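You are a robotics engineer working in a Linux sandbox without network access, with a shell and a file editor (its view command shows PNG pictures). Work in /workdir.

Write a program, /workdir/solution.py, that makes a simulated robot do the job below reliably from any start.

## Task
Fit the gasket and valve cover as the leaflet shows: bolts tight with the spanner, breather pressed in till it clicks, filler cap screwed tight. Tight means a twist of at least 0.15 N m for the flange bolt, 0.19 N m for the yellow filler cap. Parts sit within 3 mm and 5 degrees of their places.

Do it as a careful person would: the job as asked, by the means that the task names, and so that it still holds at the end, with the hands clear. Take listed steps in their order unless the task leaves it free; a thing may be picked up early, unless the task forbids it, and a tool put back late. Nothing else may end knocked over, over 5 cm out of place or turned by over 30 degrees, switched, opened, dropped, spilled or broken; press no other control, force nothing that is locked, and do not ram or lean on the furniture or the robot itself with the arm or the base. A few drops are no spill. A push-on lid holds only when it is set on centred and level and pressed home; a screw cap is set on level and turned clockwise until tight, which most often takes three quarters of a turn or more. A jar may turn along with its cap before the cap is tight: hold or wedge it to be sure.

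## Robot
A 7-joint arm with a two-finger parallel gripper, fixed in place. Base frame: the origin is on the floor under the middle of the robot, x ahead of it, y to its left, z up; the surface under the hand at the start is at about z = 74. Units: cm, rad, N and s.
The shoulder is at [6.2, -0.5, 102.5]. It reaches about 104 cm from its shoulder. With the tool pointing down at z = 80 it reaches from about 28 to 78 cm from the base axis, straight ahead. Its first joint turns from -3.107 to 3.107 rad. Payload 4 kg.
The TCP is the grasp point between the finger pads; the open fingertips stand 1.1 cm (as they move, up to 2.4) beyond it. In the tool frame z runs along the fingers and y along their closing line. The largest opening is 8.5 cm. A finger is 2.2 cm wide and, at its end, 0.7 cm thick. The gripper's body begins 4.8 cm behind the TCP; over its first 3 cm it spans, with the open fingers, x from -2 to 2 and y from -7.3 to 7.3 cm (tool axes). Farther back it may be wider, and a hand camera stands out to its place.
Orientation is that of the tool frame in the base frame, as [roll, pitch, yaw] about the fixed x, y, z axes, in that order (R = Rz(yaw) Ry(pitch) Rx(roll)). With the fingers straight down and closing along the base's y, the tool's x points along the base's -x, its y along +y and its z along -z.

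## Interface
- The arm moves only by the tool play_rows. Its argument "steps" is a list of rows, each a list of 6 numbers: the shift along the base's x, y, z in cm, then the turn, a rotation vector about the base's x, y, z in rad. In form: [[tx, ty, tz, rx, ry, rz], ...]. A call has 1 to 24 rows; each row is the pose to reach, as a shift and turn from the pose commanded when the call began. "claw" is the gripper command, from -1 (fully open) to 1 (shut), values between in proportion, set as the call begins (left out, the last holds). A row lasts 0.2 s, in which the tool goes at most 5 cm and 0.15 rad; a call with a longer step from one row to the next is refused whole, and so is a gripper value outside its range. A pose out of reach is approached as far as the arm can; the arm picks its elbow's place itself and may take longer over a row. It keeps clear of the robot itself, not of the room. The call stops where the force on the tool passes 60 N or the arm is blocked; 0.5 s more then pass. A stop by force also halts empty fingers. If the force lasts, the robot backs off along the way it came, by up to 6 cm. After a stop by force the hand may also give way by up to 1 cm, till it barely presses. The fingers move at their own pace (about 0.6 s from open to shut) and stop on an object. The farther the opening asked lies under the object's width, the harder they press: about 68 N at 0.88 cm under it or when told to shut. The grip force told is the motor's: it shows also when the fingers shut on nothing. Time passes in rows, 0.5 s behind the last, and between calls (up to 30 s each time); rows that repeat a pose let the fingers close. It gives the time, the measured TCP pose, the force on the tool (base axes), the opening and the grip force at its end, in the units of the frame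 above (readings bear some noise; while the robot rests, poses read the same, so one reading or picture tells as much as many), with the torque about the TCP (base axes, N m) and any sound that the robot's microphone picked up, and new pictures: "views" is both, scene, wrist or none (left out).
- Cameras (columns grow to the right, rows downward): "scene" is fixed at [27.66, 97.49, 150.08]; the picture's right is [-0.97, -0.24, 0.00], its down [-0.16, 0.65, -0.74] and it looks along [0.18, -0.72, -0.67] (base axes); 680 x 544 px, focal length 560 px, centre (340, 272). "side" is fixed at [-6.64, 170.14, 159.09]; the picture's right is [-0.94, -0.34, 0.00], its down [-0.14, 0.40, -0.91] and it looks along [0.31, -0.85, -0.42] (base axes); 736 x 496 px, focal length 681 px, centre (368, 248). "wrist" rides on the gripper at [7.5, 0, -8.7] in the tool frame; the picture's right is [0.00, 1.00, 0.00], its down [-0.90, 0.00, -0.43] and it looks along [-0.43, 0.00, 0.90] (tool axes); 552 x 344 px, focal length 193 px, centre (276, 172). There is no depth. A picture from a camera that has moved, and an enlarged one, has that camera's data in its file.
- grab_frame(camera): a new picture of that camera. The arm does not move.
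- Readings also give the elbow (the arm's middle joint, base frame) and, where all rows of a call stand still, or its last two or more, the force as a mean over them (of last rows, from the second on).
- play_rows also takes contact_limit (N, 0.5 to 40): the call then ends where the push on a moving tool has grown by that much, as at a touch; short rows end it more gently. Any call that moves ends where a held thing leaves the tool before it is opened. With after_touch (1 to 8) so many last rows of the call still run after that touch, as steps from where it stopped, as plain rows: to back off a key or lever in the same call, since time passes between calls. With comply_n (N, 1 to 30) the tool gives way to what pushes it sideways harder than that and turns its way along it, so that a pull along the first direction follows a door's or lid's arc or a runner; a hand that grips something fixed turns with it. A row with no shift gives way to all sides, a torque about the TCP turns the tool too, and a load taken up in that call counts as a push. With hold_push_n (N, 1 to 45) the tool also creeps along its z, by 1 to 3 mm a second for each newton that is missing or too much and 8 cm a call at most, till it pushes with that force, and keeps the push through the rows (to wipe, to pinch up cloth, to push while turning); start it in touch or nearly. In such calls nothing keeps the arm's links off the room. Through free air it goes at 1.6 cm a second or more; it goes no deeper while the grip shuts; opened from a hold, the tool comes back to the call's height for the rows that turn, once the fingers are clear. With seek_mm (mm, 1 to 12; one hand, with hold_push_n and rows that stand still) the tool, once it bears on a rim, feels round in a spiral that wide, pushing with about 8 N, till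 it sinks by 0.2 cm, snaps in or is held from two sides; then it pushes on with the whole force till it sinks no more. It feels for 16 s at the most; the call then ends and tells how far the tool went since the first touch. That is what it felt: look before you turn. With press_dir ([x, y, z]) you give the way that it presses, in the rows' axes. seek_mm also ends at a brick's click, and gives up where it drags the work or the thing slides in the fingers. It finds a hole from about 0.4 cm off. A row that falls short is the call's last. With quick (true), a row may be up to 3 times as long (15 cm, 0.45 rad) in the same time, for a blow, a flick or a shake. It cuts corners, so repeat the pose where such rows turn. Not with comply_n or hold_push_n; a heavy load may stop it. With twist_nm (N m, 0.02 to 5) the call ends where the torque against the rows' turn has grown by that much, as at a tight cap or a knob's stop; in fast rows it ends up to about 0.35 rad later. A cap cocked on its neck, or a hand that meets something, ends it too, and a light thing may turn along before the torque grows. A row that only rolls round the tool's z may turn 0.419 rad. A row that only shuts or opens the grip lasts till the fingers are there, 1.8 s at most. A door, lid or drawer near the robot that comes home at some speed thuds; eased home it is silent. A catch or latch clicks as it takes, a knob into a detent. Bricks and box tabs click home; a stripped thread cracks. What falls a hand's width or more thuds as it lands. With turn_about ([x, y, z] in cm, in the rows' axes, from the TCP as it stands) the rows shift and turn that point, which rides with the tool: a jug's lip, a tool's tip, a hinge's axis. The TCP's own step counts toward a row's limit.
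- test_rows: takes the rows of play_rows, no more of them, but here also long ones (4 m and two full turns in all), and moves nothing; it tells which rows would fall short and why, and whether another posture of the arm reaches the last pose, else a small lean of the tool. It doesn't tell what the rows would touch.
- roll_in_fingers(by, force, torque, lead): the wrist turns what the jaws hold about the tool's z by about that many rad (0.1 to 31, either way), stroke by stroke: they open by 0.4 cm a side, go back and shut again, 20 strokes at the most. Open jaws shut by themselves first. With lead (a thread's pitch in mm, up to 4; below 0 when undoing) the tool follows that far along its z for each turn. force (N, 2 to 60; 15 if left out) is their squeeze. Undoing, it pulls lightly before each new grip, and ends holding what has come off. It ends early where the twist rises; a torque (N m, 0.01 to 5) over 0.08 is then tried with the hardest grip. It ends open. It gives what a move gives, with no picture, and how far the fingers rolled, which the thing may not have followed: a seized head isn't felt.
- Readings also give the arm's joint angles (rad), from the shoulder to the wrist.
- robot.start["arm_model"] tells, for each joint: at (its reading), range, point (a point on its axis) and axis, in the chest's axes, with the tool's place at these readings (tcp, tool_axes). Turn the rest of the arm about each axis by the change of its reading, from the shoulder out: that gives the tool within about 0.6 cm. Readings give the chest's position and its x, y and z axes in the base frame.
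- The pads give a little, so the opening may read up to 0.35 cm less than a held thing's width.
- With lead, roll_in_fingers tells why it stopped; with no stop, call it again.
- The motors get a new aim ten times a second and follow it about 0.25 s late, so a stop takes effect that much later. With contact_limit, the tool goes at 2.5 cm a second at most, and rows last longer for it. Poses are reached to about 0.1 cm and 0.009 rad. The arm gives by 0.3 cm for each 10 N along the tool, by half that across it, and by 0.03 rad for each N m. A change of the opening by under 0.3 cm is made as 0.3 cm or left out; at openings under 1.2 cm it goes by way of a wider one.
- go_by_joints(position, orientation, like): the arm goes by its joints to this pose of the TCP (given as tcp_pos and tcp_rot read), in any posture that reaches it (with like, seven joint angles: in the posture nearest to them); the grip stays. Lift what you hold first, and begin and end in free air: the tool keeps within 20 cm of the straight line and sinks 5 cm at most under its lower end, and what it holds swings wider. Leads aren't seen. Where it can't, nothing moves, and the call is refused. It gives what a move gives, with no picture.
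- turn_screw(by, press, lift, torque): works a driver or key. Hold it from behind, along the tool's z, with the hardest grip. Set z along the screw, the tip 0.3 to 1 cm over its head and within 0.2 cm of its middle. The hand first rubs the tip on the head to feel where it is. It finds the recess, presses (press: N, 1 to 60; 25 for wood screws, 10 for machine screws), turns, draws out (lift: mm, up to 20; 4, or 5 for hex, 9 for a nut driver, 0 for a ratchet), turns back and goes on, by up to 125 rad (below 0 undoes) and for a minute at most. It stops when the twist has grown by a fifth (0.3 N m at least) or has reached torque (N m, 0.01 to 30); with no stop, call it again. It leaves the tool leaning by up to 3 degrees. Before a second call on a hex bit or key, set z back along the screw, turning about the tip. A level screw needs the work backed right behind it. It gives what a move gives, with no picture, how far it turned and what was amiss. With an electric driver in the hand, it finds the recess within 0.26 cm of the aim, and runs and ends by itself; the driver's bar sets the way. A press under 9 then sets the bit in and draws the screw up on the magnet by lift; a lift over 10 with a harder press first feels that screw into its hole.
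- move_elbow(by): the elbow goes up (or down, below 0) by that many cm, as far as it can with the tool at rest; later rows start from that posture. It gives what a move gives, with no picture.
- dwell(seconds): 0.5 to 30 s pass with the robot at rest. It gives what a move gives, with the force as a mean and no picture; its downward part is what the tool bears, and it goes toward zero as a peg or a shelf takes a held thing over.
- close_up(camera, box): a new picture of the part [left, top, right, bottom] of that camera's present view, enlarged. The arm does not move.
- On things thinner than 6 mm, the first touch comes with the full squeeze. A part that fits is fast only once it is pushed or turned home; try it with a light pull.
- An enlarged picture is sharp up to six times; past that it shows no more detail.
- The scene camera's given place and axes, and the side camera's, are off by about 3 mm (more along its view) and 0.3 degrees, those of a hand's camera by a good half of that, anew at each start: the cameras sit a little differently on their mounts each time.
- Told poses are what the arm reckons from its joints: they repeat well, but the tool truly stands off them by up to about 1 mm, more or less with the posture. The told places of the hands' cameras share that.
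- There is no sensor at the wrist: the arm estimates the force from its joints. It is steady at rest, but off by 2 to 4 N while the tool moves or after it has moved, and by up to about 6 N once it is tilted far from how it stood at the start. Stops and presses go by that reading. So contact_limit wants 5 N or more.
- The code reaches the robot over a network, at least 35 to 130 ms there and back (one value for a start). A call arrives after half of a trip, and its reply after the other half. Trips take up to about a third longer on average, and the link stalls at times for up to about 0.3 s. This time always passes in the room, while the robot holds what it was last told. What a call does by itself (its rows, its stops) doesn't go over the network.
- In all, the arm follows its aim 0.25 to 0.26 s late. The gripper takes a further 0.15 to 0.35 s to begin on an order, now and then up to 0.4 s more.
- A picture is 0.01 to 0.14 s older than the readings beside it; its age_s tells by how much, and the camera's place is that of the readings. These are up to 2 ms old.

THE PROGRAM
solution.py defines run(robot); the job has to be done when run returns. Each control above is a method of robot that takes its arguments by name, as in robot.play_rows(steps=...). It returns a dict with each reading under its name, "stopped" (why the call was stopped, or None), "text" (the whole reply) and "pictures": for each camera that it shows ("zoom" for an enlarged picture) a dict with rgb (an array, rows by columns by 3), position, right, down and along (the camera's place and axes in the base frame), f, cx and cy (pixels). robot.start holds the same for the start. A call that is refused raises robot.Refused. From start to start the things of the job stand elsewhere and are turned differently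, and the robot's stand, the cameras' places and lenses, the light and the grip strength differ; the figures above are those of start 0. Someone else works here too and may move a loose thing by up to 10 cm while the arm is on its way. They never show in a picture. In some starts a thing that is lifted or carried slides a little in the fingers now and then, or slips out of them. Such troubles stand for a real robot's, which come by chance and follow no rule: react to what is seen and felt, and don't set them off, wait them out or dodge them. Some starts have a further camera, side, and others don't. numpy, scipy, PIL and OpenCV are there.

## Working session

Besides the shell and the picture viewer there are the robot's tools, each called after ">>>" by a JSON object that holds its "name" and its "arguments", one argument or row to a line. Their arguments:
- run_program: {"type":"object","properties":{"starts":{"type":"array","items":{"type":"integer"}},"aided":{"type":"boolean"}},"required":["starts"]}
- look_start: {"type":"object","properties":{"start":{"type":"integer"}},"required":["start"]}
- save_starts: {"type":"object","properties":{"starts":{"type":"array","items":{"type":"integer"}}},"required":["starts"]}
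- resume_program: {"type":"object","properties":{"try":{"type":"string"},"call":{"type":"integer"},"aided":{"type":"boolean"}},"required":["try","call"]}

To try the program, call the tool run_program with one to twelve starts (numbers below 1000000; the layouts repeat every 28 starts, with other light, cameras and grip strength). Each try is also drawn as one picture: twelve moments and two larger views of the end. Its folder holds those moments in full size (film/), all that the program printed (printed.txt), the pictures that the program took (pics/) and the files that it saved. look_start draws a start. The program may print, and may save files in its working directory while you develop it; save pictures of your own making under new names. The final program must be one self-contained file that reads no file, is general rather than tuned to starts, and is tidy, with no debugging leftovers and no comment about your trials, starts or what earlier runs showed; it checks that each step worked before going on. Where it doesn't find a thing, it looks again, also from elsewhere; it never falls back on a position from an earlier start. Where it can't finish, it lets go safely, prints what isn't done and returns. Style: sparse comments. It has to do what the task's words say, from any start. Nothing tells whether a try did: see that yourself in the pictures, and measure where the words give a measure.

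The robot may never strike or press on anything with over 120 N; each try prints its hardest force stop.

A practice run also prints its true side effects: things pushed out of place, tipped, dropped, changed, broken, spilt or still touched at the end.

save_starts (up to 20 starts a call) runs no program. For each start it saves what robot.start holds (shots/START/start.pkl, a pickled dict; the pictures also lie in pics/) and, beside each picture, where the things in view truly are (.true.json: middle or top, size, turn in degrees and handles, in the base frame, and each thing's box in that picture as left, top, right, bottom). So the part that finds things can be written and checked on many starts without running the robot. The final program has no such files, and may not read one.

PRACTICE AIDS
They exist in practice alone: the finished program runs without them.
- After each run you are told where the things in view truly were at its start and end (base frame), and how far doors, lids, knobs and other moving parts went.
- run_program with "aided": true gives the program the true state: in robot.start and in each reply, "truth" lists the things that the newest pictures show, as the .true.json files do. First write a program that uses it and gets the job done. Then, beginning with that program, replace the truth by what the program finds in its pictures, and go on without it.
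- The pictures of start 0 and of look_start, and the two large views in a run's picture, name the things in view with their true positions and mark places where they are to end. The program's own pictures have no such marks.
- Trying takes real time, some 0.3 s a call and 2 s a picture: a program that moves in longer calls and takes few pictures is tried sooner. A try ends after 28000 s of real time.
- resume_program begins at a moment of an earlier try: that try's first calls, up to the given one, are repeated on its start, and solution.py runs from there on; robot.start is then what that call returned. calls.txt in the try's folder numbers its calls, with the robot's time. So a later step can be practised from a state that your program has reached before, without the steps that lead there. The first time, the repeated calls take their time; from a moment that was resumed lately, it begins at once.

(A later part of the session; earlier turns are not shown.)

```bash
cd /workdir && wc src/*.py && cat src/a_base.py src/b_arm.py
```

```text
   114    411   3488 src/a_base.py
   336   1973  15173 src/b_arm.py
   200   1236   9843 src/c_fit.py
   137    900   7414 src/c_match.py
   189   1171   8132 src/d_parts.py
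   121    850   6244 src/e_see.py
   196   1365  10884 src/f_bench.py
   143   1163   7830 src/g_holds.py
   270   1421  13054 src/h_hand.py
   439   2333  21298 src/i_job.py
   114    825   7277 src/z_dev.py
  2259  13648 110637 total
from contextlib import suppress
from functools import lru_cache, partial
from itertools import islice, product

import numpy as np
import cv2
from scipy.optimize import least_squares, minimize
from scipy.ndimage import gaussian_filter
from scipy.spatial import ConvexHull
from scipy.spatial.transform import Rotation

X, Y, Z = np.eye(3)
ORIGIN = np.zeros(3)


# ---------------------------------------------------------------- geometry

def unit(v):
    v = np.asarray(v, float)
    return v / np.linalg.norm(v, axis=-1, keepdims=True)


def wrap(a, period=2 * np.pi):
    return (a + period / 2) % period - period / 2


def rot(v):
    return cv2.Rodrigues(np.asarray(v, float))[0]


def rotvec(R):
    return Rotation.from_matrix(R).as_rotvec()


def heading(a):
    return np.array([np.cos(a), np.sin(a), 0.0])


def bearing(v):
    return float(np.arctan2(v[1], v[0]))


class Pose:
    def __init__(self, p=(0, 0, 0), R=None):
        self.p = np.array(p, float)
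        self.R = np.eye(3) if R is None else np.array(R, float)

    def __mul__(self, other):
        return Pose(self(other.p), self.R @ other.R)

    def __call__(self, points):
        return np.asarray(points, float) @ self.R.T + self.p

    def inv(self):
        return Pose(-self.R.T @ self.p, self.R.T)

    def shifted(self, d):
        return Pose(self.p + d, self.R)

    def at_height(self, z):
        return Pose([self.p[0], self.p[1], z], self.R)

    def turned(self, v, about=None):
        about = self.p if about is None else np.asarray(about, float)
        R = rot(v)
        return Pose(about + R @ (self.p - about), R @ self.R)

    @property
    def yaw(self):
        return bearing(self.R[:, 0])


def flat(p, yaw):
    return Pose(p, rot(Z * yaw))


def down(p, yaw):
    """Fingers straight down, the hand camera standing out towards yaw."""
    x = heading(yaw)
    return Pose(p, np.column_stack([x, np.cross(-Z, x), -Z]))


class View:
    def __init__(self, picture, correction=None):
        axes = np.column_stack([picture[k] for k in ("right", "down", "along")])
        u, _, vt = np.linalg.svd(axes)
        self.told = Pose(picture["position"], u @ vt)
        self.pose = self.told if correction is None else self.told * correction
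        self.f = float(picture["f"])
        self.c = np.array([picture["cx"], picture["cy"]], float) - 0.5
        self.rgb = np.ascontiguousarray(picture["rgb"], dtype=np.uint8)
        self.size = np.array(self.rgb.shape[1::-1])

    def project(self, points):
        q = (np.asarray(points, float) - self.pose.p) @ self.pose.R
        return self.c + self.f * q[..., :2] / np.maximum(q[..., 2:], 0.1)

    def ray(self, uv):
        q = (np.asarray(uv, float) - self.c) / self.f
        return unit(np.concatenate([q, np.ones_like(q[..., :1])], -1) @ self.pose.R.T)

    def on_level(self, uv, z):
        d = self.ray(uv)
        return self.pose.p + d * (z - self.pose.p[2]) / d[..., 2:]

    def inside(self, uv, margin=0):
        return np.all((uv >= margin) & (uv <= self.size - 1 - margin), axis=-1)

    def plan(self, frame, half, step):
        """The picture redrawn on the xy plane of frame: columns along x, rows along y."""
        xs, ys = (np.arange(-round(h / step), round(h / step) + 1) * step for h in half)
        gx, gy = np.meshgrid(xs, ys)
        uv = self.project(frame(np.stack([gx, gy, 0 * gx], -1))).astype(np.float32)
        return cv2.remap(self.rgb, uv[..., 0], uv[..., 1], cv2.INTER_LINEAR), self.inside(uv)


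# ---------------------------------------------------------------- the arm's shape

SHOULDER = np.array([6.0, 0.0, 102.47])
UPPER_ARM = np.array([0.0, -1.18, 42.07])
FOREARM = np.array([0.0, 1.30, 31.44])
HAND_LENGTH = 30.94
JOINT_LOW = np.array([-3.05, -2.19, -3.05, 0.08, -3.05, -2.04, -3.05])
JOINT_HIGH = np.array([3.05, 2.19, 3.05, 2.53, 3.05, 2.04, 3.05])
LEVERS = np.array([70, 70, 40, 50, 35, 35, 12])
FULLY_OPEN = 8.5
GIVE = 0.03  # cm for each newton along the tool


class Trouble(Exception):
    """A step went wrong and may be tried again."""


class Missing(Trouble):
    """A thing was looked for all over, in vain."""


def fingertip(width):
    """How far the fingertips stand beyond the TCP at this opening."""
    return np.sqrt(5.71 ** 2 - (width / 2 - 0.62) ** 2) - 3.32


def forward(q):
    R = rot(Z * q[0]) @ rot(Y * q[1])
    elbow = SHOULDER + R @ UPPER_ARM
    R = R @ rot(-Z * q[2]) @ rot(Y * q[3])
    wrist = elbow + R @ FOREARM
    R = R @ rot(-Z * q[4]) @ rot(Y * q[5]) @ rot(Z * (np.pi - q[6]))
    return elbow, wrist, Pose(wrist + R[:, 2] * HAND_LENGTH, R)


def inverse(pose, swivel):
    """The postures that reach pose with the third joint at swivel."""
    w = pose.p - pose.R[:, 2] * HAND_LENGTH - SHOULDER
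    twist = rot(-Z * swivel)
    u = UPPER_ARM @ twist
    k = (w @ w - u @ u - FOREARM @ FOREARM) / 2 - u[1] * FOREARM[1]
    k /= FOREARM[2] * np.hypot(u[0], u[2])
    if abs(k) > 1:
        return []
    bend = np.arctan2(u[0], u[2]) + np.arccos(k)
    lower = twist @ rot(Y * bend)
    v = UPPER_ARM + lower @ FOREARM
    out = w[0] ** 2 + w[1] ** 2 - v[1] ** 2
    if out <= 0:
        return []
    q1 = bearing(w) - np.arctan2(v[1], np.sqrt(out))
    q2 = np.arctan2(np.sqrt(out), w[2]) - np.arctan2(v[0], v[2])
    W = (rot(Z * q1) @ rot(Y * q2) @ lower).T @ pose.R
    q5, q6 = -np.arctan2(W[1, 2], W[0, 2]), np.arccos(np.clip(W[2, 2], -1, 1))
    q7 = np.pi - np.arctan2(W[2, 1], -W[2, 0])
    return [wrap(np.array([q1, q2, swivel, bend, q5 + flip, sign * q6, q7 + flip]))
            for flip, sign in ((0, 1), (np.pi, -1))]


def slack(q):
    return min((q - JOINT_LOW).min(), (JOINT_HIGH - q).min())


def awkwardness(q):
    room = np.minimum(q - JOINT_LOW, JOINT_HIGH - q)
    return (0.6 * abs(q[2]) + 12 * np.sum(np.maximum(0.45 - room, 0) ** 2)
            + 30 * max(0.3 - abs(q[5]), 0) ** 2 + 0.15 * abs(q[4]))


def posture(pose, margin=0.12):
    """The easiest posture for pose, or None."""
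    best = None
    for swivel in (0, 0.35, -0.35, 0.7, -0.7, 1.1, -1.1):
        if best is not None and awkwardness(best) < 0.6 * abs(swivel):
            break
        for q in inverse(pose, swivel):
            if slack(q) > margin and (best is None or awkwardness(q) < awkwardness(best)):
                best = q
    return best


def follow(q, poses, margin=0.06):
    """The posture after passing through poses from q, or None where a joint runs out."""
    for pose in poses:
        options = inverse(pose, q[2])
        if not options:
            return None
        nearest = min(options, key=lambda o: np.abs(o - q).max())
        if np.abs(nearest - q).max() > 1.0 or slack(nearest) < margin:
            return None
        q = nearest
    return q


def straightened(q0, q1, depth=3):
    """Postures on from q0 to q1, between which joint moves keep the tool near the straight line."""
    q, aim = (q0 + q1) / 2, (forward(q0)[2].p + forward(q1)[2].p) / 2
    if not depth or (np.linalg.norm(forward(q)[2].p - aim) < 3.5 and np.abs(q1 - q0)[:6].max() < 1.5):
        return [q1]
    for _ in range(5):
        p = forward(q)[2].p
        J = np.column_stack([(forward(q + 1e-4 * e)[2].p - p) / 1e-4 for e in np.eye(7)])
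        q = np.clip(q + J.T @ np.linalg.solve(J @ J.T + 30 * np.eye(3), aim - p), JOINT_LOW + 0.2, JOINT_HIGH - 0.2)
    return straightened(q0, q, depth - 1) + straightened(q, q1, depth - 1)


def between(a, b, n):
    d, v = b.p - a.p, rotvec(b.R @ a.R.T)
    return [a.turned(v * k / n).shifted(d * k / n) for k in range(1, n + 1)]


def stepped(a, b, step, turn):
    n = max(np.linalg.norm(b.p - a.p) / step, np.linalg.norm(rotvec(b.R @ a.R.T)) / turn, 1)
    return between(a, b, int(np.ceil(n)))


def balls(xs, ys, zs, radius):
    points = np.stack(np.meshgrid(xs, ys, zs), -1).reshape(-1, 3)
    return np.column_stack([points, np.full(len(points), radius)])


def carried(pose, spheres):
    return np.column_stack([pose(spheres[:, :3]), spheres[:, 3]])


HAND_BODY = np.vstack([
    balls([0], [-2, 0, 2], [-6.8], 2.1), balls([0], [0], [-9.5, -12], 4.0),
    balls([0], [0], [-16, -20, -24, -28], 4.9), balls([8.1], [0], [-10], 2.1),
    balls([5.5], [0], [-11.3], 1.2), balls([-5], [0], [-9.4, -11], 2.2),
    balls([5.5], [-3, 0, 3], [-16.5, -19], 2.6)])


@lru_cache(maxsize=64)
def hand_spheres(width):
    """Spheres (x, y, z, radius) that fill the hand, in the tool frame."""
    h, tip, sides = width / 2, fingertip(width), np.array([-1, 1])
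    knuckle, hinge = np.array([h + 2.5, tip - 5.0]), np.array([5.5 + 0.25 * h, -6.4])
    parts = [HAND_BODY,
             balls(np.linspace(-0.77, 0.77, 5), sides * (h + 0.33), tip - np.arange(0.33, 3.8, 0.45), 0.33),
             balls([-0.4, 0.4], sides * (h + 0.95), tip - np.arange(1.05, 4, 0.5), 0.37),
             balls([-1.2, 0, 1.2], sides * (h + 0.8), [tip - 4.5, tip - 5.7], 0.8)]
    for t in np.linspace(0, 1, 5):
        y, z = knuckle + t * (hinge - knuckle)
        parts.append(balls(sides * (0.6 + 0.4 * t), sides * y, [z], 0.85 + 0.25 * t))
    parts.append(balls([-0.8, 0.8], sides * (4.5 + 0.35 * h), [-8.2], 1.4))
    return np.vstack(parts)


class Boxes:
    """Obstacles, each given as a frame and two opposite corners in it."""

    def __init__(self, items):
        self.centre = np.array([f((np.array(lo) + hi) / 2) for f, lo, hi in items])
        self.half = np.array([(np.array(hi) - lo) / 2 for _, lo, hi in items])
        self.R = np.array([f.R for f, _, _ in items])

    def gaps(self, spheres):
        d = np.abs((spheres[None, :, :3] - self.centre[:, None]) @ self.R) - self.half[:, None]
        d = np.linalg.norm(np.maximum(d, 0), axis=2) + np.minimum(d.max(2), 0)
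        return d.min(0) - spheres[:, 3]

    def hit(self, origin, rays):
        """How far each ray goes till it meets a box, and which box that is."""
        depth, which = np.full(rays.shape[:-1], np.inf), np.full(rays.shape[:-1], -1)
        for k, (centre, half, R) in enumerate(zip(self.centre, self.half, self.R)):
            slope = 1 / (rays @ R + 1e-9)
            middle, reach = (centre - origin) @ R * slope, half * np.abs(slope)
            enter, leave = (middle - reach).max(-1), (middle + reach).min(-1)
            nearer = (enter > 0) & (enter <= leave) & (enter < depth)
            depth[nearer], which[nearer] = enter[nearer], k
        return depth, which

    def to_arm(self, q, spheres):
        elbow, wrist, tool = forward(q)
        links = np.column_stack([np.linspace(elbow, wrist, 7), np.full(7, 6.0)])
        return self.gaps(np.vstack([carried(tool, spheres), links])).min()


# ---------------------------------------------------------------- moving and looking

class Arm:
    def __init__(self, robot):
        self.robot, self.heard, self.dropped = robot, "", False
        self.note(robot.start)
        self.aim = self.pose
        self.cameras = {name: View(p) for name, p in robot.start["pictures"].items()}
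        self.told_mount = self.pose.inv() * self.cameras["wrist"].told
        self.correction = {name: Pose() for name in self.cameras}
        self.gain = {name: np.ones(3) for name in self.cameras}

    @property
    def mount(self):
        return self.told_mount * self.correction["wrist"]

    def note(self, reply):
        self.reply = reply
        self.pose = Pose(reply["tcp_pos"], Rotation.from_euler("xyz", reply["tcp_rot"]).as_matrix())
        self.q = np.array(reply["joint angles"])
        self.opening = reply["opening"]
        self.heard += reply["text"].partition("heard:")[2].partition("\n")[0]
        self.dropped |= "left the tool" in reply["text"]
        self.force, self.torque = np.array(reply["ft_force"]), np.array(reply["torque"])
        return reply

    def call(self, name, **arguments):
        reply = self.note(getattr(self.robot, name)(**arguments))
        self.aim = self.pose
        return reply["stopped"]

    def play(self, poses, **options):
        """Runs through poses, one to a row where they are near enough; returns why it stopped, or None."""
        poses = [p for a, b in zip([self.aim] + poses, poses) for p in stepped(a, b, 4.5, 0.14)]
        for first in range(0, len(poses), 24):
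            part = poses[first:first + 24]
            steps = [np.r_[p.p - self.aim.p, rotvec(p.R @ self.aim.R.T)].tolist() for p in part]
            reply = self.note(self.robot.play_rows(steps=steps, **options))
            self.aim = part[-1]
            short = "out of reach" in reply["text"]
            if reply["stopped"] or short or "seek_mm" in options:
                self.aim = self.pose
            elif "hold_push_n" in options:
                self.aim = self.aim.at_height(self.pose.p[2] - GIVE * options["hold_push_n"])
            if reply["stopped"] or short:
                return reply["stopped"] or "out of reach"
        return None

    def line(self, goal, step=2.5, turn=0.12, **options):
        return self.play(stepped(self.aim, goal, step, turn) + [goal], **options)

    def shift(self, d, **options):
        return self.line(self.aim.shifted(d), **options)

    @property
    def roll(self):
        """The upright hand's yaw, counted from where its camera points away from the shoulder."""
        return wrap(self.pose.yaw - bearing(self.pose.p - SHOULDER))

    def roll_to(self, roll, **options):
        angles = np.linspace(0, roll - self.roll, int(abs(roll - self.roll) / 0.138) + 2)
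        return self.play([self.aim.turned(Z * a) for a in np.r_[angles[1:], angles[-1]]], **options)

    def settle(self, goal, tip=(0, 0, 2), **options):
        """Goes to goal and trims the aim until the point tip of the tool is there."""
        stop = self.line(goal, **options)
        for _ in range(2):
            miss = goal(tip) - self.pose(tip)
            if stop or np.abs(miss).max() < 0.06:
                break
            stop = self.play([self.aim.shifted(np.clip(miss, -0.2, 0.2))] * 2)
        return stop

    def grip(self, width):
        self.play([self.aim] * 3, claw=float(np.clip(1 - 2 * width / FULLY_OPEN, -1, 1)))
        return self.opening

    def swing(self, goal, q):
        angles = Rotation.from_matrix(goal.R).as_euler("xyz")
        try:
            stop = self.call("go_by_joints", position=goal.p.tolist(), orientation=angles.tolist(), like=q.tolist())
            self.aim = self.pose if stop else goal
        except self.robot.Refused as refusal:
            say("refused", refusal, self.q, q)  # DEV
            way = np.linspace(self.q, q, int(np.abs(q - self.q).sum() / 0.04) + 2)
            stop = self.play([forward(at)[2] for at in way[1:]] + [goal], contact_limit=25)
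        if stop:
            raise Trouble("the arm was stopped on its way: %s" % stop)

    def route(self, goal, q, obstacles, spheres):
        """A clear way that rises at either end as far as needed, as (first pose, postures, last pose); or None."""
        def raised(pose, at, height):
            inwards = -heading(bearing(pose.p - SHOULDER))
            for pull in (0, 0.25, -0.25, 0.6):
                up = pose.shifted(height * (Z + pull * inwards))
                there = follow(at, between(pose, up, 3), 0.02) if height else at
                if there is not None:
                    return height, up, there, obstacles.to_arm(there, spheres)
            return None

        starts, ends = ([r for r in (raised(p, at, h) for h in (0, 5, 10, 16, 24, 32)) if r]
                        for p, at in ((self.aim, self.q), (goal, q)))
        routes = sorted(((a, b) for a in starts for b in ends), key=lambda r: r[0][0] + r[1][0])
        for (_, start, q0, gap0), (_, end, q1, gap1) in routes:
            stops = straightened(q0, q1)
            way = [at for a, b in zip([q0] + stops, stops)
                   for at in np.linspace(a, b, int((np.abs(b - a) * LEVERS).max() / 2) + 2)]
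            gone = 0.3 * np.arange(len(way))
            wanted = np.minimum(3.0, np.minimum(gap0 + gone, gap1 + gone[::-1]) - 0.3)
            if all(obstacles.to_arm(at, spheres) >= gap for at, gap in zip(way, wanted)):
                return start, stops if np.abs(q1 - q0).max() > 0.25 else [], end
        return None

    def go(self, goal, obstacles, q, load=np.zeros((0, 4))):
        """Travels to goal, to arrive in the posture q."""
        spheres = np.vstack([hand_spheres(round(self.opening, 1)), load])
        for _ in range(3):
            route = self.route(goal, q, obstacles, spheres)
            if route or self.shift(4 * Z, contact_limit=25):
                break
        if not route:
            raise Trouble("there is no clear way for the arm")
        start, stops, end = route
        if start.p[2] > self.aim.p[2] + 1 and self.line(start):
            raise Trouble("the arm could not rise")
        for at in stops:
            self.swing(end if at is stops[-1] else forward(at)[2], at)
        if not stops and self.line(end) or end.p[2] > goal.p[2] + 1 and self.line(goal):
            raise Trouble("the arm was stopped on its way")
        if np.linalg.norm(self.pose.p - goal.p) > 0.5 or np.linalg.norm(rotvec(self.pose.R @ goal.R.T)) > 0.05:
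            raise Trouble("the arm did not reach its pose")

    def snap(self, points, camera="wrist", margin=0.0):
        """An enlarged picture that shows the points with margin (cm) around them."""
        view = self.cameras[camera]
        view.pose = self.pose * self.mount if camera == "wrist" else view.told * self.correction[camera]
        points = np.atleast_2d(points)
        uv = np.clip(view.project(points) + 0.5, 0, view.size)
        pad = margin * view.f / max(((points - view.pose.p) @ view.pose.R[:, 2]).min(), 3)
        low, high = uv.min(0) - pad, uv.max(0) + pad
        half = view.size * np.clip(((high - low) / view.size).max(), 1 / 6, 1) / 2
        middle = np.clip((low + high) / 2, half, view.size - half)
        box = [int(round(v)) for v in np.r_[middle - half, middle + half]]
        reply = self.robot.close_up(camera=camera, box=box)
        view = View(reply["pictures"]["zoom"], self.correction[camera])
        view.rgb = np.clip(view.rgb * self.gain[camera], 0, 255).astype(np.uint8)
        view.tool, view.opening = self.pose, self.opening
        dev_picture(reply, view, camera)  # DEV
        return view

    def eye(self, target, distance, yaw, tilt):
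        """The tool pose from which the hand camera sees target clear of the fingers, tilted from straight above."""
        ahead = 0.14
        sight = np.array([-np.sin(ahead), 0, np.cos(ahead)])
        pose = down(ORIGIN, yaw).turned(np.cross(heading(yaw), Z) * ahead).turned(tilt)
        return pose.shifted(target - pose(self.mount.p + distance * sight))
```

```bash
cd /workdir && cat src/d_parts.py src/f_bench.py src/g_holds.py
```

```text
# ---------------------------------------------------------------- how the things look

BENCH_COLOUR = np.array([0.430, 0.333, 0.237])


def ramp(x, zero, one):
    return np.clip((x - zero) / (one - zero), 0, 1)


def hues(rgb):
    """Logarithms of red over green and of green over blue."""
    c = np.log(cv2.GaussianBlur(rgb.astype(np.float32), (0, 0), 0.6) + 3)
    return c[..., 0] - c[..., 1], c[..., 1] - c[..., 2]


def brightness(rgb):
    level = cv2.GaussianBlur(rgb.astype(np.float32).mean(-1), (0, 0), 0.5)
    return level / (np.percentile(level[::4, ::4], 75) + 1)


def green_cue(rgb):
    u, v = hues(rgb)
    return ramp(u, -0.12, -0.35) * (v > -0.05)


def yellow_cue(rgb):
    u, v = hues(rgb)
    return ramp(1 - 1.5 * np.exp(-v), 0.0, 0.3) * ramp(v - 1.3 * u, 0.02, 0.2)


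def grey_cue(rgb):
    u, v = hues(rgb)
    return ramp(np.abs(u) + np.abs(v), 0.5, 0.15)


def metal_cue(rgb):
    return grey_cue(rgb) * ramp(brightness(rgb), 0.25, 0.5)


def black_cue(rgb):
    return grey_cue(rgb) * ramp(brightness(rgb), 0.95, 0.65)


def cork_cue(rgb):
    u, v = hues(rgb)
    return ramp(u + v, 0.66, 0.82) * ramp(v - u, 0.0, 0.1) * ramp(v - u, 0.5, 0.35)


def hole_cue(rgb):
    return -1.2 * np.log(brightness(rgb) + 0.35)


def dark_cue(rgb):
    u, v = hues(rgb)
    return 2 * hole_cue(rgb) - np.abs(u) - np.abs(v)


def finger_cue(rgb):
    return 2.0 * np.dstack(hues(rgb) + (0.5 * np.log(brightness(rgb) + 0.5),))


def any_edge(rgb):
    return 3.5 * np.dstack(hues(rgb) + (np.log(brightness(rgb) + 0.4),))


# ---------------------------------------------------------------- the things' shapes, in cm

def finger_pieces(width, pose):
    h, tip, pieces = width / 2, fingertip(width), []
    arc = np.linspace(0, np.pi / 2, 5)
    edge = [(s * (0.65 + 0.45 * np.cos(a)), tip - 0.45 + 0.45 * np.sin(a)) for s in (-1, 1) for a in arc]
    edge += [(-1.1, tip - 3.75), (1.1, tip - 3.75)]
    for side in (np.array([1, -1, 1]), np.ones(3)):
        pieces += [side * [(x, y, z) for x, z in edge for y in (h, h + 0.65)],
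                   side * np.vstack([cuboid((-0.75, h + 0.6, tip - 4), (0.75, h + 1.3, tip - 1.2)),
                                     cuboid((-0.75, h + 0.6, tip - 4), (0.75, h + 1.1, tip - 0.65))]),
                   side * cuboid((-1.4, h + 0.1, tip - 6.5), (1.4, h + 3.3, tip - 4.2)),
                   side * cuboid((-2.0, h + 0.1, tip - 8.0), (2.0, h + 1.4, tip - 3.8))]
    return [pose(piece) for piece in pieces]


BOLT_HOLES = np.array([[-6.4, 9.5], [6.4, -5.5], [-6.4, -9.5], [6.4, 5.5]])


def ears(low, high, radius=1.15):
    return [np.vstack([post(x, y, [(low, radius), (high, radius)], 24),
                       cuboid((0.7 * x, y - 0.95, low), (x, y + 0.95, high))]) for x, y in BOLT_HOLES]


HEAD_HEIGHT = 7.8
HEAD = Shape([cuboid((-5.5, -13, -6.5), (5.5, 13, 0), 0.2)] + ears(-2.0, 0, 1.12), metal_cue,
             [circle([x, y, 0], 0.37) for x, y in BOLT_HOLES], hole_cue)

GASKET_THICK = 0.3
GASKET = Shape([cuboid((-5.4, -12.9, 0), (-4.05, 12.9, 0.3)) * s for s in ([1, 1, 1], [-1, 1, 1])]
               + [cuboid((-5.4, 11.35, 0), (5.4, 12.9, 0.3)) * s for s in ([1, 1, 1], [1, -1, 1])]
               + ears(0, 0.3, 1.17), any_edge)

BOSS_HEIGHT = 3.4
FILLER = np.array([0.0, 8.1, 4.4])
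GROMMET = np.array([0.0, -8.6, 4.0])
COVER = Shape([cuboid((-4.55, -11.8, 0), (4.55, 11.8, 3.4), 0.2), cuboid((-5.4, -12.9, 0), (5.4, 12.9, 0.5), 0.15),
               cuboid((-2, -4.3, 3), (2, 3.7, 5.4), 0.2), post(*FILLER[:2], [(3, 2.1), (FILLER[2], 2.05)])]
              + ears(0, BOSS_HEIGHT, 1.12), metal_cue,
              [circle([x, y, BOSS_HEIGHT], 0.39) for x, y in BOLT_HOLES] + [circle(GROMMET, 1.03)], hole_cue)

# A bolt's x runs from the underside of its flange to its tip, the breather's from its shoulder down its spigot.
BOLT = Shape([rod([(-0.82, 0.574), (-0.1, 0.574)], 6), rod([(-0.12, 0.66), (0, 0.66)]),
              rod([(0, 0.28), (4.2, 0.28), (4.3, 0.19)])], yellow_cue)
BOLT_HEAD = Shape(BOLT.pieces[:2], yellow_cue)
BREATHER = Shape([rod([(-2.0, 0.92), (0, 0.92)]), rod([(0, 0.585), (1.05, 0.585), (1.2, 0.47)]),
                  rod([(-3.0, 0.43), (-1.9, 0.43)]), rod([(-3.4, 0.41), (-2.97, 0.515)])], dark_cue)

CAP_RIM = np.array([(2.4 + 0.2 * np.cos(6 * a)) * heading(a) for a in np.radians(np.arange(-30, 31, 6))] + [(0, 0, 0)])
CAP = Shape([np.vstack([CAP_RIM + Z * 1.02, CAP_RIM + Z * 2.08]) @ rot(Z * k * np.pi / 3) for k in range(6)]
            + [cuboid((-2.14, -0.56, 2), (2.14, 0.56, 3.38), 0.2), post(0, 0, [(0, 1.35), (0.25, 1.58), (1.1, 1.58)])],
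            yellow_cue)


def face(outline):
    return np.array([(x, y, 0.0) for x, y in outline])


# The spanner's sides mirror the bench, so only its top counts. Its origin lies between the jaws, its shaft along -x.
JAW_ANGLE = np.radians(15)
JAWS = [face(o) * [1, s, 1] @ rot(Z * JAW_ANGLE).T for s in (-1, 1) for o in (
    [(-1.24, 0), (-1.24, 0.54), (-0.47, 1.02), (-0.47, 0)], [(-0.47, 0.3), (-0.47, 1.02), (-0.22, 0.52)],
    [(-0.47, 0.52), (-0.47, 1.02), (0.24, 1.06), (0.82, 0.77), (0.89, 0.52)])]
SPANNER = Shape(JAWS + [face([(-14.1, -0.3), (-14.1, 0.3), (-1.1, 0.5), (-1.1, -0.5)]), circle([-14.8, 0, 0], 0.77)],
                grey_cue)

# The leaflet's upper corner, from the middle of its foot.
LEAFLET = np.array([12.7, 21.0, 27.7])

BLOCK = Shape(rims=[circle([0, y, 0], 0.35) for y in (-6, -2, 2, 6)], rim_cue=hole_cue)

TABLE = 74.0
FLAT_FREEDOM = (1.0, 1.0, 0, 0, 0, 0.25)
ABOUT, OVER = Pose(R=rot(Z * np.pi)), Pose(R=rot(X * np.pi))


class Part:
    """A loose thing: its shape, what makes it stand out, how well it must fit, and the ways it usually lies."""

    def __init__(self, name, shape, cue, sure, rests, count=1):
        self.name, self.shape, self.cue, self.sure, self.rests, self.count = name, shape, cue, sure, rests, count
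        self.size = np.ptp(shape.points, axis=0).max()
        self.large = self.size > 20
        self.round = shape in (BOLT, BREATHER)
        self.freedom = np.add(FLAT_FREEDOM, (0, 0, 0, 0.4 * (shape is BOLT), 0, 0))
        self.askew = self.freedom + (0, 0, 0.3, 0.08 * (shape not in (SPANNER, BREATHER)), 0.08, 0)
        self.skin, self.normals = skin(shape.pieces, 240 if self.large else 120)

    def twins(self, pose):
        """The poses in which it would show much the same outline."""
        turns = np.arange(12) * np.pi / 6 if self.shape is CAP else (0, np.pi)
        sides = (Pose(), OVER) if self.shape in (CAP, SPANNER) else (Pose(),)
        middle = Pose(self.shape.middle * (X + Z))
        return [pose * middle * side * Pose(R=rot(Z * a)) * middle.inv() for side in sides for a in turns]

    def plain(self, pose):
        """The pose without a roll that makes no difference or cannot be seen."""
        if self.shape is GASKET:
            return pose if pose.R[2, 2] > 0 else pose * Pose(GASKET_THICK * Z) * OVER
        if not self.round and self.shape is not SPANNER:
            return pose
        x = pose.R[:, 0]
        y = unit(np.cross(Z, x) + 1e-6 * pose.R[:, 1]) * (1 if self.round else np.sign(pose.R[2, 2]))
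        return Pose(pose.p, np.column_stack([x, y, np.cross(x, y)]))

    def apart(self, a, b):
        """How far the thing's ends lie apart between two poses."""
        points = self.shape.points * (X if self.round else 1)
        return np.linalg.norm(a(points) - b(points), axis=1).max()

    def boxes(self, pose):
        return [(pose, piece.min(0), piece.max(0)) for piece in self.shape.pieces + self.shape.rims[-1:]]


gasket = Part("gasket", GASKET, cork_cue, 0.5, [Pose(Z * (TABLE + z)) for z in (1.4, HEAD_HEIGHT, 0)])
cover = Part("cover", COVER, metal_cue, 0.5, [Pose(Z * TABLE)])
bolt = Part("bolt", BOLT, yellow_cue, 0.7, [Pose(Z * (TABLE + 0.66), rot(Y * 0.09))], len(BOLT_HOLES))
spanner = Part("spanner", SPANNER, grey_cue, 0.55,
               [Pose(Z * (TABLE + z)) * side for z in (2.03, 0.48) for side in (Pose(), OVER)])
breather = Part("breather", BREATHER, black_cue, 0.6, [Pose(Z * (TABLE + 0.93))])
cap = Part("filler cap", CAP, yellow_cue, 0.75, [Pose(Z * TABLE)])
PARTS = (gasket, cover, bolt, spanner, breather, cap)


# ---------------------------------------------------------------- keeping track of the bench

# What is fixed round the cylinder head, as boxes from the middle of its foot.
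FIXTURES = ([((-27, -64, -5), (60, 64, 0)), ((-9, -14, 0), (9, 14, 0.8)),
             ((-5.5, -13, 0), (5.5, 13, HEAD_HEIGHT)), ((-1.8, -11, 0), (1.8, 11, HEAD_HEIGHT + 2.6)),
             ((-19, -8, 0), (-16, 8, 2.2)), ((-19, -10, 0), (-16, 10, 0.4)),
             ((-19, 19.5, 0), (-16, 22.5, 2.2)), ((-19, 17.7, 0), (-16, 24.3, 0.4)),
             ((-19.3, -34, 0), (-15.7, -20, 0.4)), ((-2.2, -38.5, 0), (0.2, -22.5, 0.9))]
            + [((-19.3, y - 0.5, 0), (-15.7, y + 0.5, 1.6)) for y in (-31.5, -22.5)]
            + [((-8.7, y - 31.1, 0), (6.7, y - 29.9, 1.4)) for y in (-7.4, -2, 2, 7.4)]
            + [((x - 1, y - 1, HEAD_HEIGHT - 2), (x + 1, y + 1, HEAD_HEIGHT)) for x, y in BOLT_HOLES]
            + [((x - 0.45, y - 0.45, 0), (x + 0.45, y + 0.45, z)) for s in (-1, 1) for x, y, z in (
                (-17.5, 9 * s, 0.85), (-17.5, 21 + 2.4 * s, 0.85), (-17.5, -27 + 6.2 * s, 0.85),
                (-7.7, 12.7 * s, 1.25), (7.7, 12.7 * s, 1.25))])
SPANNER_REST = (-17.5, -27)
SURVEY = ((-12, -26), (-15, 8), (-14, 42), (6, 32))
SURVEY_AGAIN = ((10, 4), (6, -18), (-19, -10), (-19, 24), (0, 20), (0, 52), (-8, -46))
OUTLOOKS = sorted(((turn, back, aside, more) for turn in (0, 0.4, -0.4, 0.9, -0.9, 1.5, -1.5, np.pi)
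                   for back in (0, 0.15, -0.15, 0.3, -0.3, 0.45, 0.6, 0.8) for aside in (0, 0.2, -0.2, 0.5, -0.5, 0.7, -0.7)
                   for more in (0, 4, 9)), key=lambda o: abs(o[0]) + 2 * np.hypot(o[1], o[2]) + 0.08 * o[3])


def corners(frame, x, y):
    return frame([[i * x, j * y, 0] for i in (-1, 1) for j in (-1, 1)])


class Bench:
    """What is where, and the looking that finds it out."""

    def __init__(self, arm):
        self.arm = arm
        self.head = self.leaflet = None
        self.loose = {part: [] for part in PARTS}
        self.fitted = {part: [] for part in PARTS}
        self.lost = {}

    @property
    def top(self):
        return self.head.at_height(TABLE)

    def obstacles(self, skip=None, extra=()):
        items = [(self.top, low - 0.1 * (X + Y), high + 0.1 * (X + Y)) for low, high in FIXTURES]
        sheet = self.leaflet * Pose(R=rot(Y * np.arctan2(LEAFLET[0], LEAFLET[2])))
        items.append((sheet, (-1.2, -LEAFLET[1] - 1.2, 0), (14, LEAFLET[1] + 1.2, np.hypot(*LEAFLET[::2]) + 1)))
        for part in PARTS:
            for pose in self.loose[part] + self.fitted[part]:
                items += part.boxes(pose) if pose is not skip else []
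        return Boxes(items + list(extra))

    def hiding(self):
        return HEAD.placed(self.head) + [piece for pose in self.fitted[cover] for piece in COVER.placed(pose)]

    def go(self, goal, q, *load):
        self.arm.go(goal, self.obstacles(), q, *load)

    def look(self, target, distance, yaw=None, unlike=()):
        """Brings the hand camera to see target as steeply as it can, well aside from the views unlike, if it can."""
        outward = heading(bearing(target - SHOULDER))
        yaw = bearing(outward) if yaw is None else yaw
        obstacles = self.obstacles()
        for turn, back, aside, more in OUTLOOKS:
            tilt = np.cross(outward, Z) * back + outward * aside
            sight = rot(tilt) @ Z
            if any(sight @ unit(view.pose.p - target) > np.cos(0.42) for view in unlike):
                continue
            pose = self.arm.eye(target, distance + more, yaw + turn, tilt)
            q = posture(pose, 0.25)
            beam = np.array([np.r_[target + sight * d, 1.0] for d in range(7, 18, 2)])
            if q is not None and obstacles.gaps(beam).min() > 0 and obstacles.to_arm(q, hand_spheres(FULLY_OPEN)) > 2:
                self.arm.go(pose, obstacles, q)
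                return True
        return False

    def balance(self, view, camera):
        rgb, seen = view.plan(self.top * Pose([-8, 0, 0]), (17, 60), 0.5)
        colour = np.median(rgb[seen], 0)
        self.arm.gain[camera] = self.arm.gain[camera] * BENCH_COLOUR * colour.sum() / colour

    def find_head(self):
        arm = self.arm
        plate = find_plate([arm.cameras["scene"], arm.cameras["wrist"]])
        for turn in (0.7, -1.4, 0.7):
            if plate is None:
                arm.play([arm.aim.turned(Z * a, SHOULDER) for a in np.linspace(0, turn, 24)], contact_limit=25)
                plate = find_plate([arm.snap(arm.pose.p, camera, 999) for camera in ("scene", "wrist")])
        if plate is None:
            raise Missing("the cylinder head was not found")
        self.head = plate.at_height(TABLE + HEAD_HEIGHT)
        self.balance(arm.cameras["scene"], "scene")
        self.leaflet = find_leaflet(arm.snap(plate.p, "scene", 999), self.top) or self.top * Pose(13 * X)
        self.look(self.top([-12, 0, 0]), 42, self.head.yaw)
        self.balance(arm.snap(self.head.p, margin=999), "wrist")
        self.head = Fit([arm.snap(corners(self.head, 7.6, 13), margin=3)], HEAD, self.head, (2, 2, 0, 0, 0, 0.1), 2.0).pose
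        pads = Shape([finger_pieces(arm.opening, Pose())[k] for k in (0, 1, 4, 5)], finger_cue)
        fingers = Fit([arm.snap(arm.pose(pads.points), margin=0.3)], pads, arm.pose, [0.3] * 3 + [0.005] * 3, 0.4)
        block, fits = self.top * Pose([-17.5, 0, 2.2]), []
        for turn in (1.4, 0, -1.4):
            self.look(block.p, 24, self.head.yaw + turn)
            fits.append(Fit([arm.snap(block(BLOCK.points), margin=2)], BLOCK, block, (1, 1, 0.3, 0, 0, 0.05), 0.7))
        arm.correction["wrist"], block = calibrate([fingers], fits)
        dev_log('cal', fingers.quality, *[f.quality for f in fits])  # DEV
        fit = Fit(self.ear_views(self.head), HEAD, self.head, (1, 1, 0, 0, 0, 0.05), 0.8)
        say('head', fit.pose, fit.quality, 'corr', arm.correction["wrist"], 'block', fit.pose.inv() * block)  # DEV
        if fit.quality < 0.3:
            raise Trouble("the cylinder head was not seen clearly")
        self.head = fit.pose

    def ear_views(self, frame):
        """Enlarged pictures of the four bolt holes, with the hand turned either way so that its errors cancel."""
        views = []
        for turn in (-1.4, 1.4):
            if self.look(frame.p, 30, self.head.yaw + turn, views[:1]):
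                views += [self.arm.snap(frame([0.8 * x, y, 0]), margin=4) for x, y in BOLT_HOLES]
        if not views:
            raise Trouble("the cylinder head cannot be looked at")
        return views

    def pictures(self, part, pose):
        if not part.large:
            return [self.arm.snap(pose(part.shape.points), margin=1.5)]
        height = part.shape.points[:, 2].max()
        return [self.arm.snap(pose(cuboid((-7.6, 3 * s, 0), (7.6, 13 * s, height))), margin=1) for s in (-1, 1)]

    def scan(self, place):
        area = self.top * Pose([place[0], place[1], 0])
        self.look(area.p, 42, self.head.yaw)
        view = self.arm.snap(corners(area, 15, 24))
        return {part: find(view, part, (area, (20, 28)), self.hiding()) for part in PARTS}

    def survey(self):
        scans = [self.scan(place) for place in SURVEY]
        for part in PARTS:
            middle, known = part.shape.middle, self.loose[part]
            for fit in sorted((fit for scan in scans for fit in scan[part]), key=lambda f: -f.score):
                if len(known) < part.count and all(np.linalg.norm(fit.pose(middle) - p(middle)) > 1 for p in known):
                    known.append(part.plain(fit.pose))
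            dev_log(part.name, *[(np.round(f.pose.p[:2]).tolist(), round(float(f.score), 2), round(float(f.quality), 2)) for s in scans for f in s[part]])  # DEV
        say('survey', *[dev_err(part, pose) for part in PARTS for pose in self.loose[part]])  # DEV

    def measure(self, part, guess):
        """The pose of a part that lies near guess, from two or three sides; None if it is not there."""
        views, middle = [], part.shape.middle
        hiding = self.hiding() if guess(middle)[2] < self.head.p[2] - 2 else []
        for sides in (1, 2, 3):
            if self.look(guess(middle), 26 if part.large else 20, unlike=views):
                views += self.pictures(part, guess)
            if not views:
                break
            score, *others = match(views, part, self.obstacles()) if sides == 3 else (0,)
            fit = identify(views, part, [guess] + others, hiding)
            say('measure', part.name, sides, fit.quality, float(score), dev_err(part, fit.pose))  # DEV
            if fit.quality > 0.35:
                guess = part.plain(fit.pose)
            if sides > 1 and fit.quality > part.sure - 0.15 * (score > 0.12):
                rest = min((flat(guess.p * (X + Y), guess.yaw) * r for r in part.rests), key=partial(part.apart, guess))
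                rest = part.plain(Fit(views, part.shape, rest, part.freedom, 0.3, hiding).pose)
                say('rest', part.apart(guess, rest), dev_err(part, rest))  # DEV
                return rest if part.apart(guess, rest) < (0.25 if part.round else 0.6) else guess
        return None

    def search(self, part, place):
        """Looks round a place for a part that may lie any way up and on top of anything."""
        above = np.r_[place[:2], TABLE + 40]
        target = above - Z * (min(self.obstacles().hit(above, -Z[None])[0][0], 40) - 1)
        views, rejected = [], []
        for _ in range(3):
            if self.look(target, 42, unlike=views):
                views.append(self.arm.snap(circle(target, 24 if part.large else 19)))
        while views and len(rejected) < 3:
            score, guess = match(views, part, self.obstacles(extra=rejected))
            say('search', part.name, len(views), float(score), guess, dev_err(part, guess))  # DEV
            if score < (0.04 if part is bolt else 0.1):
                break
            pose = self.measure(part, guess)
            if pose:
                return pose
            rejected.append((guess, part.shape.points.min(0), part.shape.points.max(0)))
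        return None

    def locate(self, part, guess=None):
        """Where a loose part lies now. If it is not at guess, it is looked for nearby and then all over."""
        if guess:
            self.loose[part].remove(guess)
            self.lost[part] = guess(part.shape.middle)
        pose = guess and self.measure(part, guess)
        last = self.lost.get(part, self.head.p)
        places = [last] + [self.top([x, y, 0]) for x, y in SURVEY + SURVEY_AGAIN]
        for place in sorted(places, key=lambda p: np.linalg.norm(p - last)):
            pose = pose or self.search(part, place)
        if not pose:
            raise Missing("the %s was not found" % part.name)
        self.lost.pop(part, None)
        self.loose[part] = [other for other in self.loose[part] if part.apart(other, pose) > 1] + [pose]
        return pose


# ---------------------------------------------------------------- ways to hold things

UPRIGHT = rot(Y * np.pi / 2)
HOVER = 4.0


def pinch(at, yaw, lean, width):
    """The tool pose whose pads reach down to the point at, the hand leaning towards its camera."""
    pose = down(ORIGIN, yaw).turned(np.cross(Z, heading(yaw)) * lean)
    middle, corner = pose([[0.65 * np.clip(k * lean, -1, 1), 0, fingertip(width) - 0.45] for k in (1.2, 1e3)])
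    return pose.shifted(at - np.r_[middle[:2], corner[2] - 0.45])


class Hold:
    """tool is the grasp in the thing's frame, held the thing in the tool's frame once the jaws have squared it.

    A hold that is not direct serves only to lay the thing down somewhere better.
    """

    def __init__(self, tool, width, gape, cost, squared=None, direct=True):
        self.tool, self.width, self.gape, self.cost, self.direct = tool, width, gape, cost, direct
        self.held = (squared or tool).inv()


def gasket_holds():
    walls = [(x, y, side * np.pi / 2, 1.35, cost + (side * y > 0)) for side in (-1, 1)
             for x, y, cost in ((-4.72, 4.3, 0), (-4.72, -4.3, 0), (4.72, 0, 1))]
    ends = [(0, y, yaw, 1.55, 3) for y in (-12.1, 12.1) for yaw in (0, np.pi)]
    for (x, y, yaw, width, cost), lean in product(walls + ends, (0, -0.3, 0.3, -0.6)):
        direct = abs(lean) < 0.4 and cost < 3
        yield Hold(pinch([x, y, -0.1], yaw, lean, width), width, 3.0, cost + 3 * abs(lean), direct=direct)
        yield Hold(pinch([x, y, 0.07], yaw, lean, width), width, width + 0.9, 2 + cost + 5 * abs(lean), direct=direct)


def cover_holds():
    for lean in np.radians([0, -8, 8, -16, 16, -24, 24, -32, 32, -40, -48]):
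        for quarter in range(4):
            width, gape, cost = (4.0, 6.2, 0) if quarter % 2 else (8.0, FULLY_OPEN, 2.5)
            yield Hold(pinch([0, -0.3, 3.65], quarter * np.pi / 2, lean, width), width, gape, cost + 3 * abs(lean))


def cap_holds():
    for yaw, lean, skew in product((0, np.pi), (0, -0.25, 0.25, -0.5, 0.5, -0.75), (0, 0.35, -0.35)):
        square = pinch([0, 0, 2.3], yaw, lean, 1.2)
        yield Hold(flat(ORIGIN, skew) * square, 1.2, 3.0 + 2 * abs(skew), 2 * abs(lean) + 3 * abs(skew), square)
    for k, lean in product(range(12), np.arange(-11, 13) * np.pi / 12):
        width, tool = (4.6, 5.15)[k % 2], pinch(ORIGIN, k * np.pi / 6, lean, 5)
        tool = tool.shifted(1.55 * Z - tool(Z * (fingertip(width) - 0.75)))
        yield Hold(tool, width, width + 1.6, 1.5 + k % 2 + 2 * abs(lean), direct=abs(lean) < 0.8)


def spanner_holds():
    for side in (Pose(), OVER):
        for x, lean in ((-5.2, 0.0), (-5.2, 0.3), (-7.4, -0.35), (-9.0, -0.55), (-5.2, 0.6)):
            yield Hold(side * pinch([x, 0, -0.71], 0, lean, 0.9), 0.9, 2.6, abs(lean))
        for x, yaw, lean, depth, gape in product((-7.4, -5.2, -9.8, -2.8, -12.4), (0, np.pi),
                                                 (0, -0.3, 0.3, -0.6, 0.6), (0.7, 0.41), (2.6, 1.7)):
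            yield Hold(side * pinch([x, 0, -depth], yaw, lean, 0.8), 1.0 + 0.03 * x, gape,
                       4 + 0.3 * abs(x + 7) + 2 * abs(lean) - depth - gape, direct=False)


def rod_holds(sites, ends):
    """Holds across a bolt or breather at sites (x, width, depths), and between its ends.

    The direct ones are at the first site, with the camera on the side that will be up.
    """
    rolls = [0.1, -0.1, 0.2, -0.2] + list(np.arange(1, 12) * np.pi / 6)
    turns = [(skew, 0) for skew in (0, 0.3, -0.3, 0.6, -0.6)] + [(0, roll) for roll in rolls]
    for (k, (x, width, depths)), yaw, lean in product(enumerate(sites), (np.pi, 0),
                                                      (1.25, 0.85, 0.5, 0.25, 0.05, -0.25, -0.5, -0.75)):
        place = x + (k == 0) * np.sign(x) * 0.3 * np.sin(2 * abs(lean))
        for depth in depths[:1 if lean > 0.5 else None]:
            square = pinch([place, 0, -depth], yaw, lean, width)
            cost = 0.8 * abs(lean - 0.3) + 4 * (depths[0] - depth) + 1.5 * (k > 0) + (lean > 0.5)
            for (skew, roll), room in product(turns, (1.3, 0.7)):
                if not (k and abs(skew) > 0.3) and (roll < 0.3 or (depth, room) == (depths[0], 1.3)):
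                    yield Hold(Pose(R=rot(X * roll)) * square.turned(Z * skew, X * place), width,
                               room + 2.2 * np.tan(abs(skew)) + width / np.cos(skew),
                               cost + 4 * abs(skew) + 8 * min(abs(roll), 0.3) + 1.3 - room,
                               square, direct=k == 0 and yaw > 0 and lean > 0)
    length = ends[1] - ends[0]
    stances = [(0, lean) for lean in (0, -0.25, 0.25, -0.5, 0.5, -0.75)] + list(product((-0.65, 0.65), (0, -0.1, 0.1)))
    for yaw, (aside, lean), depth in product((-np.pi / 2, np.pi / 2), stances, (0.5, 0.3, 0.12)):
        yield Hold(pinch([sum(ends) / 2, aside, -depth], yaw, lean, length), length, length + 1.3,
                   3.5 + abs(lean) + 2 * abs(aside) - depth, direct=False)


HOLDS = {part: sorted(holds, key=lambda hold: hold.cost) for part, holds in (
    (gasket, gasket_holds()), (cover, cover_holds()), (cap, cap_holds()), (spanner, spanner_holds()),
    (bolt, rod_holds([(1.3, 0.58, (0.42, 0.3, 0.18)), (3.0, 0.58, (0.28, 0.14)), (4.3, 0.58, (0.2, 0.1)),
                      (-1.35, 1.05, (0.55, 0.3))], (-0.83, 4.3))),
    (breather, rod_holds([(-1.45, 1.9, (0.75, 0.5, 0.25)), (-3.4, 1.0, (0.7, 0.3)), (1.35, 1.17, (0.7, 0.3))],
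                         (-3.4, 1.2))))}


def way_out(tool):
    """The steepest direction in which the fingers pass by what is between them."""
    return unit(Z - tool.R[:, 1] * tool.R[2, 1])


def ease(pose, obstacles, widths, rise=HOVER, clearance=0.04):
    """How awkward it is to come down to pose, and the posture above it; None if it cannot be done."""
    if pose.R[2, 2] > 0.1 or abs(pose.R[2, 1]) > 0.85:
        return None
    spheres, up = np.vstack([hand_spheres(round(w, 1)) for w in widths]), way_out(pose)
    needed = clearance + 0.6 * ramp(spheres[:, 2], 0.0, -7.0)
    tips = spheres[spheres[:, 2] > 0]
    if obstacles.gaps(carried(pose, tips)).min() < clearance:
        return None
    gaps = obstacles.gaps(carried(pose, spheres)) - needed
    q = posture(pose) if gaps.min() >= 0 else None
    above = None if q is None else follow(q, between(pose, pose.shifted(rise * up), 2))
    if above is None or obstacles.to_arm(q, HAND_BODY) < 0.6 or obstacles.to_arm(above, spheres) < 0.3:
        return None
    passing = min(obstacles.gaps(carried(pose.shifted(d * up), tips)).min() for d in (0.35, rise / 2))
    tight = max(1.0 - gaps[spheres[:, 2] < -2].min(), 0) + 4 * max(0.35 - passing, 0)
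    return (max(awkwardness(q), awkwardness(above)) + tight, above) if passing > 0 else None


def easiest(goals, held, obstacles, widths, **options):
    """The goal to which a held thing is brought most easily, as (cost, goal, posture above it); or None."""
    ways = [(ease(goal * held.inv(), obstacles, widths, **options), goal) for goal in goals]
    return min(((way[0], goal, way[1]) for way, goal in ways if way), key=lambda w: w[0], default=None)


def choose_hold(holds, thing, obstacles, onward):
    """The best of the holds as (cost, hold, posture above it), or None; onward gives a hold's later cost, or None."""
    best, feasible = None, 0
    for hold in holds:
        if best and hold.cost >= best[0] or feasible > 15:
            break
        way = ease(thing * hold.tool, obstacles, (hold.width, hold.gape))
        later = way and onward(hold, obstacles)
        feasible += later is not None
        if later is not None and (not best or hold.cost + way[0] + later < best[0]):
            best = hold.cost + way[0] + later, hold, way[1]
    return best


def upright_at(point):
    return [Pose(point, rot(Z * a) @ UPRIGHT) for a in np.radians(np.arange(0, 360, 15))]
```

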